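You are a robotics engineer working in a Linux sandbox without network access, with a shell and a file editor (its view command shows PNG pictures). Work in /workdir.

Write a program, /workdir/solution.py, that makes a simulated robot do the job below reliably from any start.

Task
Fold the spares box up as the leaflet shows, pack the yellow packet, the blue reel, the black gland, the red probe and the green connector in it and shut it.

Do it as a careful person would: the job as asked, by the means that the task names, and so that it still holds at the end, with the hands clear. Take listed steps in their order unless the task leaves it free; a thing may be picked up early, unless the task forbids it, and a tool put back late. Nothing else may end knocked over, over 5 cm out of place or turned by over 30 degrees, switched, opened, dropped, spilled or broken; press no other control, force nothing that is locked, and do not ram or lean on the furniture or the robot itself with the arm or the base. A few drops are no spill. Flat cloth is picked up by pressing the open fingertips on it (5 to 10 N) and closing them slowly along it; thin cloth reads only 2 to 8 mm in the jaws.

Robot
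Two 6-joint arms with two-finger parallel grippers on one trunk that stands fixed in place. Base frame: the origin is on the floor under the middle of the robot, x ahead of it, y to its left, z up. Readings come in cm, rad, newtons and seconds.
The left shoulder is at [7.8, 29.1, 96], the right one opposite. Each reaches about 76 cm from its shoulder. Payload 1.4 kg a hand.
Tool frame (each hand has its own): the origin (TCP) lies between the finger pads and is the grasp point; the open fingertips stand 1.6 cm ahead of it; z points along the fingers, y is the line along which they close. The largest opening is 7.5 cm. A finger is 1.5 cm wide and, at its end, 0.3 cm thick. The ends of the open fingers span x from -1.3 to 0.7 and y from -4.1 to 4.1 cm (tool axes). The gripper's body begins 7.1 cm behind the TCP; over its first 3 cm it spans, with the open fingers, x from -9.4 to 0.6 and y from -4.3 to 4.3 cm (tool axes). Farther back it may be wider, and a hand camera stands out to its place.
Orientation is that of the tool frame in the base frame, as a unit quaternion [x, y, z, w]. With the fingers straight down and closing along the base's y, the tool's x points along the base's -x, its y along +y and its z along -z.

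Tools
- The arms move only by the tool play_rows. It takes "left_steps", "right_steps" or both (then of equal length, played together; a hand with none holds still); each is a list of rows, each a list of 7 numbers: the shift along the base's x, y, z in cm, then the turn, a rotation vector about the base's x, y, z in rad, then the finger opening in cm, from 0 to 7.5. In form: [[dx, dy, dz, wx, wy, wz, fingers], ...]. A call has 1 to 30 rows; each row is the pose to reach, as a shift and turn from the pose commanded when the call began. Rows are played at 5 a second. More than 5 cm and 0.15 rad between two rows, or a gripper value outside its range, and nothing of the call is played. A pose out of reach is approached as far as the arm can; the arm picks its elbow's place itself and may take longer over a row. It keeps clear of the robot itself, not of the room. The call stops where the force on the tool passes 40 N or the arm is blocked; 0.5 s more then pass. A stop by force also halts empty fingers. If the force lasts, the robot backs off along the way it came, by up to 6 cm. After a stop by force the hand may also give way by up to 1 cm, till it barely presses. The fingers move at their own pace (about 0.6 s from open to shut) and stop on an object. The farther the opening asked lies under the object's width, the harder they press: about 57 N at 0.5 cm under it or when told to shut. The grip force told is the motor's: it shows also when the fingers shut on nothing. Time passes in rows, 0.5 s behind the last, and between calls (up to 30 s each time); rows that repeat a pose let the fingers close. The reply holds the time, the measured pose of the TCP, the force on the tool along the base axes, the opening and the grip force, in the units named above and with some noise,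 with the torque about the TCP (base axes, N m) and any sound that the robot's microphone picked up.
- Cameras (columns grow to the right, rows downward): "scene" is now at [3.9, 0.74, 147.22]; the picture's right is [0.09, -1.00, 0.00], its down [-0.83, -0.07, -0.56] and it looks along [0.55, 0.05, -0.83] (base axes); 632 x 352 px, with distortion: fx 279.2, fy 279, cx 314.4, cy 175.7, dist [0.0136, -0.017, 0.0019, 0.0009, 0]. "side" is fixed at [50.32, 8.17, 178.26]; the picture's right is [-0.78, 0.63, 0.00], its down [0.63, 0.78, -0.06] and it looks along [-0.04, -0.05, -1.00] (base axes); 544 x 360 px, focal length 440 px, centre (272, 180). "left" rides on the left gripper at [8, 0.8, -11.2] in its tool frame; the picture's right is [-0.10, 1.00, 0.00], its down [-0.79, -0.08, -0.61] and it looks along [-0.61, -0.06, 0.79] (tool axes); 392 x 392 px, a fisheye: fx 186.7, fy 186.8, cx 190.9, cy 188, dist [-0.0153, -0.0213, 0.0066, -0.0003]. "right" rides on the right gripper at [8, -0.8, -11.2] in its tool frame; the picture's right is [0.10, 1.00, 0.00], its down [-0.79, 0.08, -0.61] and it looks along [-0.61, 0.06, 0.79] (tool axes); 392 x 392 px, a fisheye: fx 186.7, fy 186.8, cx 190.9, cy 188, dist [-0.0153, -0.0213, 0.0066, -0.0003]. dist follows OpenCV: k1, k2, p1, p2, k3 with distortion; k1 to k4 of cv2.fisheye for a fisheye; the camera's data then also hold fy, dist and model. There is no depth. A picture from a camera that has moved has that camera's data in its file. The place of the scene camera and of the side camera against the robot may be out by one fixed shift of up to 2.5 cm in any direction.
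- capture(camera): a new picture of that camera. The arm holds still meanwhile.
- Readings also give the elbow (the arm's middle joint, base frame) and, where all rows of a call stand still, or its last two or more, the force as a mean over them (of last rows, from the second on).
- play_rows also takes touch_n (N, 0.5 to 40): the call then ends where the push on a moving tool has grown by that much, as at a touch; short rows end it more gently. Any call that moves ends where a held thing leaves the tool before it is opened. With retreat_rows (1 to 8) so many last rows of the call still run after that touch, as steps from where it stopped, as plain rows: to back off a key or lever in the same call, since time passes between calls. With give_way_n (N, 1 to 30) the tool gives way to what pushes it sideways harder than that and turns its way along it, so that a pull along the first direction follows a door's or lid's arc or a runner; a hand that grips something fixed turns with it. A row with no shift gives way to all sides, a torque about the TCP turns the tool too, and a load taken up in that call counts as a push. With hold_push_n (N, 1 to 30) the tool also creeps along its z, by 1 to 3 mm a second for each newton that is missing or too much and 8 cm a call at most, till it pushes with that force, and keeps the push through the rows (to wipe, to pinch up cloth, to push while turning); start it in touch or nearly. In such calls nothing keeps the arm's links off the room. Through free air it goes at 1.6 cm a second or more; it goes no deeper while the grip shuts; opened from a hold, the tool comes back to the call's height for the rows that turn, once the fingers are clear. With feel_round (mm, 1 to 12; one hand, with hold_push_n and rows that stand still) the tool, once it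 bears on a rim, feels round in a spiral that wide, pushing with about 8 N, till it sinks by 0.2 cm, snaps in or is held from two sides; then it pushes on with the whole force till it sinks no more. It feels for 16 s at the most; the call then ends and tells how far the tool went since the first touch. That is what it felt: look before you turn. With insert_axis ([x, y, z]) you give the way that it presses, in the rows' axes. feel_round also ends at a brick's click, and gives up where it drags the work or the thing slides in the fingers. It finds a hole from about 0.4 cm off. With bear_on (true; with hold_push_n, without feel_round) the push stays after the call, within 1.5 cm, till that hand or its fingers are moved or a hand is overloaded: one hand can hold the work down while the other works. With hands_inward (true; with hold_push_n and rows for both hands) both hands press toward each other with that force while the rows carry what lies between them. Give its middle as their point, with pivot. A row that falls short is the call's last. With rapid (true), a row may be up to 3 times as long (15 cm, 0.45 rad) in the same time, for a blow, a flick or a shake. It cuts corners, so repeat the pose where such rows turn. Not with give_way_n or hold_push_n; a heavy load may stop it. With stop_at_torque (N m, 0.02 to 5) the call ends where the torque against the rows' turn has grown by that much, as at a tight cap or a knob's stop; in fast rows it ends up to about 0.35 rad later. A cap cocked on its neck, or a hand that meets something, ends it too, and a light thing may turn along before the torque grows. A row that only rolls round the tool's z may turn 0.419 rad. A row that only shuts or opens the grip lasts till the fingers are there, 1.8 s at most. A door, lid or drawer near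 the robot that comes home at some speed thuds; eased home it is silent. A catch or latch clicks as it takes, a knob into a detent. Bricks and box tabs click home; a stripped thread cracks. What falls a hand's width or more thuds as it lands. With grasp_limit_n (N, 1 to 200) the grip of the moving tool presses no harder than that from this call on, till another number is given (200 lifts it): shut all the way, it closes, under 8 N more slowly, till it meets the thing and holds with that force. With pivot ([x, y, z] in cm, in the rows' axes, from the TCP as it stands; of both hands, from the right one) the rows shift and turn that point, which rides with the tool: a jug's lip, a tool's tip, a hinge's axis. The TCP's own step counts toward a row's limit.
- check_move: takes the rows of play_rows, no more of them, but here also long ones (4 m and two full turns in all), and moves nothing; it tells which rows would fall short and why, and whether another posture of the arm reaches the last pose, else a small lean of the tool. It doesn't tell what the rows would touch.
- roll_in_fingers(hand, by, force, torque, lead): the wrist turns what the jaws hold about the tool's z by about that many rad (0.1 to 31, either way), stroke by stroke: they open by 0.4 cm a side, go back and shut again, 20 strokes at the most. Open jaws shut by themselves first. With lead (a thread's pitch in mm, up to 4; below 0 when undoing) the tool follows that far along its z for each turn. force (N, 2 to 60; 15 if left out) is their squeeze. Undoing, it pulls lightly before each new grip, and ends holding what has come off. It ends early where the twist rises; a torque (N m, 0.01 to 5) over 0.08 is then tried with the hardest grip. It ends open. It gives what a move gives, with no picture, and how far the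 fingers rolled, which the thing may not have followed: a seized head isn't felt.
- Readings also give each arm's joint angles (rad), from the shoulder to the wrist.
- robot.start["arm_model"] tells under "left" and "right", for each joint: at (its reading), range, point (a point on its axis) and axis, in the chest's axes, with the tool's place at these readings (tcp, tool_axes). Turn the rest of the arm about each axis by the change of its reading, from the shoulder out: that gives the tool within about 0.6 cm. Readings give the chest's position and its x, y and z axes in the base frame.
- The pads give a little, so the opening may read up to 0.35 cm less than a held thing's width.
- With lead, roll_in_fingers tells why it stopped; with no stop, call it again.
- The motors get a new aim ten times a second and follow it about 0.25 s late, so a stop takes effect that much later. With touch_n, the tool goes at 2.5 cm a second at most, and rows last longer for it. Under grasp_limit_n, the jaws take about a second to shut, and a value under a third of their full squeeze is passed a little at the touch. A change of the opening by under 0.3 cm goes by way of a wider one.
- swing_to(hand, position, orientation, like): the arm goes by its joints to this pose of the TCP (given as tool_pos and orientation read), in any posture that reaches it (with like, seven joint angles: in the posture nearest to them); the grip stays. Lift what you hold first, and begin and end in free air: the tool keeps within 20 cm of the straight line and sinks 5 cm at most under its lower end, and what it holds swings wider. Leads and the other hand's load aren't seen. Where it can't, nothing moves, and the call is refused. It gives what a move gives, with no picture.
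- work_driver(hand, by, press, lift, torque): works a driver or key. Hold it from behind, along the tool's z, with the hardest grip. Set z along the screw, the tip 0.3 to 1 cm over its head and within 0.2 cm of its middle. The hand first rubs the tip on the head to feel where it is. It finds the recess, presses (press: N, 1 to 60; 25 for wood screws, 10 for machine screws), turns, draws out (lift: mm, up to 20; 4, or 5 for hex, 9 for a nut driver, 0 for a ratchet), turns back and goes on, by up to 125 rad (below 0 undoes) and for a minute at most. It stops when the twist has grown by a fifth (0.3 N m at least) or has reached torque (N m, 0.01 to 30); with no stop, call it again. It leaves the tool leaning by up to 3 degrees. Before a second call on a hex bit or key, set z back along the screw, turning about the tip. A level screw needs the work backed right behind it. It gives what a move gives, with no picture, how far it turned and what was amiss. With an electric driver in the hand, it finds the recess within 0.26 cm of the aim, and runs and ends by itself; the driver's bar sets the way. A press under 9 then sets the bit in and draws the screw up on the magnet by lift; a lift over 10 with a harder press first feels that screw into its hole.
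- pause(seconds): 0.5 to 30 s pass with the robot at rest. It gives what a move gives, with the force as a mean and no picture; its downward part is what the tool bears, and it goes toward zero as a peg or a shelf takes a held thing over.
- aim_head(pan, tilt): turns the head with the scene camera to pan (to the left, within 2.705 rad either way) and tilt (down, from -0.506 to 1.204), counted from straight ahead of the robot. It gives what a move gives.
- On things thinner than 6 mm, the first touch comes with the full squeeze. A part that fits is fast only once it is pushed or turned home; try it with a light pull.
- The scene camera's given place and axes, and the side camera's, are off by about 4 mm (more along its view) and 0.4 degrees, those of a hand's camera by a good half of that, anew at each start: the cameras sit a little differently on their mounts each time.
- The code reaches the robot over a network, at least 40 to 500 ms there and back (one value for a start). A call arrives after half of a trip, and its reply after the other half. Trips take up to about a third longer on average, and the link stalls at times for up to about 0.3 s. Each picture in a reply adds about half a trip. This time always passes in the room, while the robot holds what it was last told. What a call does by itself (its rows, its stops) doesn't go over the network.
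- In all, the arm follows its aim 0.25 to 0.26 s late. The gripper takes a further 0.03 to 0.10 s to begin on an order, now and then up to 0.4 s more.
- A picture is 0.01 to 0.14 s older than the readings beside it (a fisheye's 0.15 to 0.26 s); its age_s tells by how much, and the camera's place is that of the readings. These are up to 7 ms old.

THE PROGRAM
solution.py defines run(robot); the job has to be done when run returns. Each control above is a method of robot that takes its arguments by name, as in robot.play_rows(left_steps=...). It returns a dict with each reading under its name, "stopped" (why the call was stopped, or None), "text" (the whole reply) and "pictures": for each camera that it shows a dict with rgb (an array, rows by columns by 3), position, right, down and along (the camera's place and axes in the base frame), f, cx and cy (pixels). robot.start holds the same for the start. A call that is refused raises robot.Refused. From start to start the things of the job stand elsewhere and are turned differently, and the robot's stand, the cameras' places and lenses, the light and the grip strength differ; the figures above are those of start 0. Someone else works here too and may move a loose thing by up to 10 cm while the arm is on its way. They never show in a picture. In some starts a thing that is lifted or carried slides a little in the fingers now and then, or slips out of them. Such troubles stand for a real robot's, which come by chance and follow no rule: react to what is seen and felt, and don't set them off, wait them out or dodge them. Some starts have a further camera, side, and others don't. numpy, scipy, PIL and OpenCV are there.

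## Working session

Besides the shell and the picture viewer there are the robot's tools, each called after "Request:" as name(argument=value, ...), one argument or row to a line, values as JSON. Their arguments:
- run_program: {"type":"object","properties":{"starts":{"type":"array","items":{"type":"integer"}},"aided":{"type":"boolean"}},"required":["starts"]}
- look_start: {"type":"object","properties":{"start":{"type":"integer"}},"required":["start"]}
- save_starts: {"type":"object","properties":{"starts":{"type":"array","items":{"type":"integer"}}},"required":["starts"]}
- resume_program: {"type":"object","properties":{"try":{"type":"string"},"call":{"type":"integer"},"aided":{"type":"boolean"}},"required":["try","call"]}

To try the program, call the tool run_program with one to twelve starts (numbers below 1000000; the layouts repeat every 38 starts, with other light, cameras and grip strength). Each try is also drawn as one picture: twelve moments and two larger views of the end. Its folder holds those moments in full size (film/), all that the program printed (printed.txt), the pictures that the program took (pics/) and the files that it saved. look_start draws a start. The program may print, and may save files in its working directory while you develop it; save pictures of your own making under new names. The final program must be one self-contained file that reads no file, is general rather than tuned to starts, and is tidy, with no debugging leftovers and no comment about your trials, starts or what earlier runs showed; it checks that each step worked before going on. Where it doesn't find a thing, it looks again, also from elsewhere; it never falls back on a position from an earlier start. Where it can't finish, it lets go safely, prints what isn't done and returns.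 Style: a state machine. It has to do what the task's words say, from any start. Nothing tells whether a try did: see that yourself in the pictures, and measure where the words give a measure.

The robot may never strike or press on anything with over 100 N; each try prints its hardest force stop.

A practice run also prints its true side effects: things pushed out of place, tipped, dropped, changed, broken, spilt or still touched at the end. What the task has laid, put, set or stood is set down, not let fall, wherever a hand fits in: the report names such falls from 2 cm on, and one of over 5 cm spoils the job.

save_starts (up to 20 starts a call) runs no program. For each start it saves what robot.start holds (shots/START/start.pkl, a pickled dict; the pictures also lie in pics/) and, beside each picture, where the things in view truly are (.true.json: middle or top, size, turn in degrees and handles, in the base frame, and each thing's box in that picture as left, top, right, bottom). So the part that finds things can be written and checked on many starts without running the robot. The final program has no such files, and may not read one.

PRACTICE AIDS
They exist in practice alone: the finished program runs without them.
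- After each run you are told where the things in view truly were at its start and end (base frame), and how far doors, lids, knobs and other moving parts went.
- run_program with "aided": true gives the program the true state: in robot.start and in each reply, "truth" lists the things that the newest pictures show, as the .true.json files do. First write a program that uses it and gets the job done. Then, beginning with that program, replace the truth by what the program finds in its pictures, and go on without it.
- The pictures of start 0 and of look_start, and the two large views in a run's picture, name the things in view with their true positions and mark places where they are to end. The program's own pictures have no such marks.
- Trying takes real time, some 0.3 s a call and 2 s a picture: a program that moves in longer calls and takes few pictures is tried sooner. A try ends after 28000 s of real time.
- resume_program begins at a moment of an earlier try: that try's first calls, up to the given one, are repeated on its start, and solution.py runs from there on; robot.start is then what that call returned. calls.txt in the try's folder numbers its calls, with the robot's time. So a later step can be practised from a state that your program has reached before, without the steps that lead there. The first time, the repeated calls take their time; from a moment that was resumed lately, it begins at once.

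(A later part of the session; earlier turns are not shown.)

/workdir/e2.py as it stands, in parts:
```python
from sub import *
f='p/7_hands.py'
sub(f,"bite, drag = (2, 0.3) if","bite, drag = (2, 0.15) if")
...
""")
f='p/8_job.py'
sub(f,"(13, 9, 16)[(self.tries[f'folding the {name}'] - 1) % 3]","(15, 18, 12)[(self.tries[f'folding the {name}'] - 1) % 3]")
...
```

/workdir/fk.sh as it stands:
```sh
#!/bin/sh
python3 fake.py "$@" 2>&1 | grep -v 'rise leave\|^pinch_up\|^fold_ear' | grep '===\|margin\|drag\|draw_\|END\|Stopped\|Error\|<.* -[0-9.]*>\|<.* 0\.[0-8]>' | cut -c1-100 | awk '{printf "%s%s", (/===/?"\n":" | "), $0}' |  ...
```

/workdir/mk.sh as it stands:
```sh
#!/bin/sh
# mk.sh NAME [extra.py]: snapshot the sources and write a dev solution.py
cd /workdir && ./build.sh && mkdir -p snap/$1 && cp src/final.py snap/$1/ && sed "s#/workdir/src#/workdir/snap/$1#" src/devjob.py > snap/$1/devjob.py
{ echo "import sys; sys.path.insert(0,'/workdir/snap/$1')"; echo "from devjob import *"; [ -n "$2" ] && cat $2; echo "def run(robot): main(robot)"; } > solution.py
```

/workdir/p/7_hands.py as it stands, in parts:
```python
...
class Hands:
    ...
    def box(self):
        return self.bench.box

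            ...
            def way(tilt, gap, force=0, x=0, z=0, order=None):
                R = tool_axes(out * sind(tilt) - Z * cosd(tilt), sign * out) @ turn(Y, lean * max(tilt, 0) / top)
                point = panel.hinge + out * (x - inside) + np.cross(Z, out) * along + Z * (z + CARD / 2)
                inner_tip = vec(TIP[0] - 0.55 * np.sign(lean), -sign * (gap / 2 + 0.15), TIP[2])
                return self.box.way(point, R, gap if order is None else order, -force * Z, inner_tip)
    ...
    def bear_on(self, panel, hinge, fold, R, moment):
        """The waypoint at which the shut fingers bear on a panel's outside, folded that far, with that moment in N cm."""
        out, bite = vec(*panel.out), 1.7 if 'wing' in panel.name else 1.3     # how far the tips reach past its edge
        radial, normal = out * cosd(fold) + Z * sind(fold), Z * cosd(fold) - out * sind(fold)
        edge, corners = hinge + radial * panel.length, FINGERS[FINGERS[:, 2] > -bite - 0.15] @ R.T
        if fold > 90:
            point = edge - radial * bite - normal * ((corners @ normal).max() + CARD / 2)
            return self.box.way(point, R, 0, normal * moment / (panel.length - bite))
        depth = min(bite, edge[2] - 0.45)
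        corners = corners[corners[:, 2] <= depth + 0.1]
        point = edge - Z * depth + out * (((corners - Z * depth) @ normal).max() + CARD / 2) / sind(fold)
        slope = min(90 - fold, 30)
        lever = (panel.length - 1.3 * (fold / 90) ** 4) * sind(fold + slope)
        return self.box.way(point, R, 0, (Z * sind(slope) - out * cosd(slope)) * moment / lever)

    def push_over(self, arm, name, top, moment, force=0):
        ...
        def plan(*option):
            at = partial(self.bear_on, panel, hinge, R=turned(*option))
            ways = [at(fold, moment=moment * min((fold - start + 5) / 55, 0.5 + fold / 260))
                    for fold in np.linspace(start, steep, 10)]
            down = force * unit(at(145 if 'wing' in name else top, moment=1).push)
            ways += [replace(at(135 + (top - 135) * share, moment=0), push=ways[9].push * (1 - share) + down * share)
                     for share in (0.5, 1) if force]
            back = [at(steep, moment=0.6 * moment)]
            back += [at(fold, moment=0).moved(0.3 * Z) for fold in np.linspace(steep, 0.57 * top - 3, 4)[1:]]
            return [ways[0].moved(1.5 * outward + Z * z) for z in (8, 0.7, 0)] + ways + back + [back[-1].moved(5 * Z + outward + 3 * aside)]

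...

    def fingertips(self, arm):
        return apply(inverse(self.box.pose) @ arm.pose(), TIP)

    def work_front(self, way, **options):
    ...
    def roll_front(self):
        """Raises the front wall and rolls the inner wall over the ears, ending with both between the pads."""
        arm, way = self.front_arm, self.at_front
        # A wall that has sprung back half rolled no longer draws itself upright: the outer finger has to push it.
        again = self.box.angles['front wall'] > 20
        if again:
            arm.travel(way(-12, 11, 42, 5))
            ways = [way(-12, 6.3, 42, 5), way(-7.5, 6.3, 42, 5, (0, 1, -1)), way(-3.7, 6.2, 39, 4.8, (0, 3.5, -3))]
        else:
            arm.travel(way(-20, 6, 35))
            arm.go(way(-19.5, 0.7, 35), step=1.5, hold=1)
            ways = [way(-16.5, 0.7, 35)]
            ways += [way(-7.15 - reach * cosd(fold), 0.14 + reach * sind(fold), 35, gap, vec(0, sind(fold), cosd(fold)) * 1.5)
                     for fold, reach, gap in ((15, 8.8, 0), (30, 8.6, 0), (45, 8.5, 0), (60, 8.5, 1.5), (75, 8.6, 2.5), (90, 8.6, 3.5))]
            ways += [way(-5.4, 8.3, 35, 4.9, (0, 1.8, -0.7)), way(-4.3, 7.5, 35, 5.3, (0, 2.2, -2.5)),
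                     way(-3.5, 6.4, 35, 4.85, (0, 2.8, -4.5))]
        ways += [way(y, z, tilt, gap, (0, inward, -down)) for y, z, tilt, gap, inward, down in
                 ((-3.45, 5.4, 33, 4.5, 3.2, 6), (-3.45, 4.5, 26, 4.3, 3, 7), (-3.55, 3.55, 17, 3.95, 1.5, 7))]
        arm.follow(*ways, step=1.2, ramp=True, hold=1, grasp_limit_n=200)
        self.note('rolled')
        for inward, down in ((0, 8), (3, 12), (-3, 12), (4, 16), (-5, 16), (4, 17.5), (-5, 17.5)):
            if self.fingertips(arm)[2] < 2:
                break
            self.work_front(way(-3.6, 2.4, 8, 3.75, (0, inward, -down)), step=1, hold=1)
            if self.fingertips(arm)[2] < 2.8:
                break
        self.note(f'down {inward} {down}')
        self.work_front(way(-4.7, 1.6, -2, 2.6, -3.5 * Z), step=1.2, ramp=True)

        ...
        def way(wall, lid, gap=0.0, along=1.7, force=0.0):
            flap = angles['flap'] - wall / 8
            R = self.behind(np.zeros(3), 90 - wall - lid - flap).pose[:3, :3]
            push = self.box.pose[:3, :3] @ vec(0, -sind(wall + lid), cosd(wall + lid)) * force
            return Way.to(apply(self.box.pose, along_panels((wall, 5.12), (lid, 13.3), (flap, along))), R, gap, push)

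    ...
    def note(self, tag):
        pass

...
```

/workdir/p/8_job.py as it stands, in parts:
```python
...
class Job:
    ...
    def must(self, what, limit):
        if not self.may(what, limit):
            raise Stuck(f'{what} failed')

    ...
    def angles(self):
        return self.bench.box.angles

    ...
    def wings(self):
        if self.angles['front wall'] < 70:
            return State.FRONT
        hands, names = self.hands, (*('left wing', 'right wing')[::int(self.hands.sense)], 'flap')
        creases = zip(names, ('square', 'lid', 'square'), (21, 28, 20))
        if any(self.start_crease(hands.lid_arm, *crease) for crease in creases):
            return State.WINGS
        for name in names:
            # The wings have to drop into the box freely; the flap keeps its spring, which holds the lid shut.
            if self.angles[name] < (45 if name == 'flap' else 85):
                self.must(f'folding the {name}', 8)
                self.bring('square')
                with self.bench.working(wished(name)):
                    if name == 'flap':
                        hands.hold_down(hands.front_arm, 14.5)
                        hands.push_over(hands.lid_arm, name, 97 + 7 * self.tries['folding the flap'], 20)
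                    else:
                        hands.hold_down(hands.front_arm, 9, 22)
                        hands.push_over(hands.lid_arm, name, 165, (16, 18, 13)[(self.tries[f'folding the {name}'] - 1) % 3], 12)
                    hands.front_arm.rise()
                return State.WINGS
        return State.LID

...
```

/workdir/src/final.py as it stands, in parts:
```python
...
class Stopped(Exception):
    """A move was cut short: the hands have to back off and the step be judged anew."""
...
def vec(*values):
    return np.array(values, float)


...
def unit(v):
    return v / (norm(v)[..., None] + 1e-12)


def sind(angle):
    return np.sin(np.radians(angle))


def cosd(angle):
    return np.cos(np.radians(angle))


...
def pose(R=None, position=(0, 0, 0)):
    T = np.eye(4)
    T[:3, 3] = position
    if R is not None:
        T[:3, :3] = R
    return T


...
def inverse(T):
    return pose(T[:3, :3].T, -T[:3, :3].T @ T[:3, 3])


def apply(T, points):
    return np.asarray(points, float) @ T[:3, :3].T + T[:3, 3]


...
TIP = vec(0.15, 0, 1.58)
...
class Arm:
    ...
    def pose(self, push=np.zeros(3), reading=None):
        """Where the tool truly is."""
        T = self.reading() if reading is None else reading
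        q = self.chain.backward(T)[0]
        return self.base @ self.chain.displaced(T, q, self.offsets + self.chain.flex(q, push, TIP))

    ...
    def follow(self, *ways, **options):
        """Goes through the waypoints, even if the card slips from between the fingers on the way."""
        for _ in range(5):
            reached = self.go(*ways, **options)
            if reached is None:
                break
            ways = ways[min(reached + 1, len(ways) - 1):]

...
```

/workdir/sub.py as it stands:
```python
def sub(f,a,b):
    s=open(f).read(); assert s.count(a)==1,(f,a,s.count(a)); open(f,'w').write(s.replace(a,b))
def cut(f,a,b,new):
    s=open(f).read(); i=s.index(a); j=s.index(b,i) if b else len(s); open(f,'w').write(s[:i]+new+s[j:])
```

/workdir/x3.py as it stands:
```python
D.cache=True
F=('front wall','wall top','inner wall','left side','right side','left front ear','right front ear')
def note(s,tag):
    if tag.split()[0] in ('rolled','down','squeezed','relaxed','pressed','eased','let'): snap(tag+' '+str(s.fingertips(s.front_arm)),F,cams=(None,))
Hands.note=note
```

```bash
cd /workdir && cat > e1.py <<'E'
from sub import *
f='p/7_hands.py'
cut(f,"        out, bite = vec(*panel.out), 1.7 if","        radial, normal = out * cosd(fold) + Z",
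"""        out, wing = vec(*panel.out), 'wing' in panel.name
        bite = 2 if wing else 1.3       # how far the tips reach past its edge
        lever = panel.length - bite * min(1, fold / (135 if wing else 90)) ** 4
""")
sub(f,"return self.box.way(point, R, 0, normal * moment / (panel.length - bite))","return self.box.way(point, R, 0, (normal - 0.15 * wing * radial) * moment / lever)")
sub(f,"""        lever = (panel.length - 1.3 * (fold / 90) ** 4) * sind(fold + slope)
        return self.box.way(point, R, 0, (Z * sind(slope) - out * cosd(slope)) * moment / lever)""",
"""        return self.box.way(point, R, 0, (Z * sind(slope) - out * cosd(slope)) * moment / lever / sind(fold + slope))""")
sub(f,"unit(at(145 if 'wing' in name else top, moment=1).push)","unit(at(135 if 'wing' in name else top, moment=1).push)")
cut(f,"                     for fold, reach, gap in ((15, 8.8, 0)","        self.note('rolled')",
"""                     for fold, reach, gap in ((15, 8.8, 0), (30, 8.5, 0), (45, 8.3, 0), (60, 8.2, 1.8), (75, 8.2, 3.6), (90, 8.2, 5.4))]
            ways += [way(-5.5, 7.9, 35, 6.1, (0, 1.9, -0.7)), way(-4.5, 7.25, 35, 5.6, (0, 2.3, -2.5)),
                     way(-3.5, 6.4, 35, 4.85, (0, 3.2, -4.5))]
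        arm.follow(*ways, step=1.2, ramp=True, grasp_limit_n=200)
        self.note(f'upright {self.fingertips(arm, 1)}')
        if self.fingertips(arm, 1)[2] > 4.8:
            raise Stopped('the outer finger has landed on top of the wall')
        arm.follow(way(-3.45, 5.4, 33, 4.5, (0, 3.5, -6)), way(-3.45, 4.5, 26, 4.3, (0, 3, -7)),
                   way(-3.55, 3.55, 17, 3.95, (0, 1.5, -7)), step=1.2, ramp=True, hold=1)
""")
sub(f,"""    def fingertips(self, arm):
        return apply(inverse(self.box.pose) @ arm.pose(), TIP)
""","""    def fingertips(self, arm, outer=0):
        \"\"\"The place of the point between the fingertips, or of the outer one.\"\"\"
        return apply(inverse(self.box.pose) @ arm.pose(), TIP + outer * Y * self.sense * arm.gap / 2)
""")
f='p/8_job.py'
sub(f,"""            if self.angles[name] < (45 if name == 'flap' else 85):
                self.must(f'folding the {name}', 8)
""","""            tries = self.tries[f'folding the {name}']
            if self.angles[name] < (45 if name == 'flap' else 85 if tries < 3 else 80):
                self.must(f'folding the {name}', 10)
""")
sub(f,"97 + 7 * self.tries['folding the flap'], 20)","104 + 7 * tries, 20)")
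sub(f,"(16, 18, 13)[(self.tries[f'folding the {name}'] - 1) % 3], 12)","(15, 19, 12)[tries % 3], 12)")
E
cat sub.py; python3 e1.py && sed -i "s/'rolled','down'/'upright','rolled','down'/" x3.py && ./mk.sh i x3.py && sed -n '/def bear_on/,/def push_over/p' p/7_hands.py && ./fk.sh 3 2>&1 | tail -5
```

```text
def sub(f,a,b):
    s=open(f).read(); assert s.count(a)==1,(f,a,s.count(a)); open(f,'w').write(s.replace(a,b))
def cut(f,a,b,new):
    s=open(f).read(); i=s.index(a); j=s.index(b,i) if b else len(s); open(f,'w').write(s[:i]+new+s[j:])
    def bear_on(self, panel, hinge, fold, R, moment):
        """The waypoint at which the shut fingers bear on a panel's outside, folded that far, with that moment in N cm."""
        out, wing = vec(*panel.out), 'wing' in panel.name
        bite = 2 if wing else 1.3       # how far the tips reach past its edge
        lever = panel.length - bite * min(1, fold / (135 if wing else 90)) ** 4
        radial, normal = out * cosd(fold) + Z * sind(fold), Z * cosd(fold) - out * sind(fold)
        edge, corners = hinge + radial * panel.length, FINGERS[FINGERS[:, 2] > -bite - 0.15] @ R.T
        if fold > 90:
            point = edge - radial * bite - normal * ((corners @ normal).max() + CARD / 2)
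            return self.box.way(point, R, 0, (normal - 0.15 * wing * radial) * moment / lever)
        depth = min(bite, edge[2] - 0.45)
        corners = corners[corners[:, 2] <= depth + 0.1]
        point = edge - Z * depth + out * (((corners - Z * depth) @ normal).max() + CARD / 2) / sind(fold)
        slope = min(90 - fold, 30)
        return self.box.way(point, R, 0, (Z * sind(slope) - out * cosd(slope)) * moment / lever / sind(fold + slope))

    def push_over(self, arm, name, top, moment, force=0):

=== start 3 | drag | drag | drag | drag | margin right -0.2 <genexpr> start_crease pinch_up | margin right 0.2 <genexpr> start_crease pinch_up | Stopped because shutting the lid failed. Not done: shutting the box. | END SHUT 1427 s cpu 33
```

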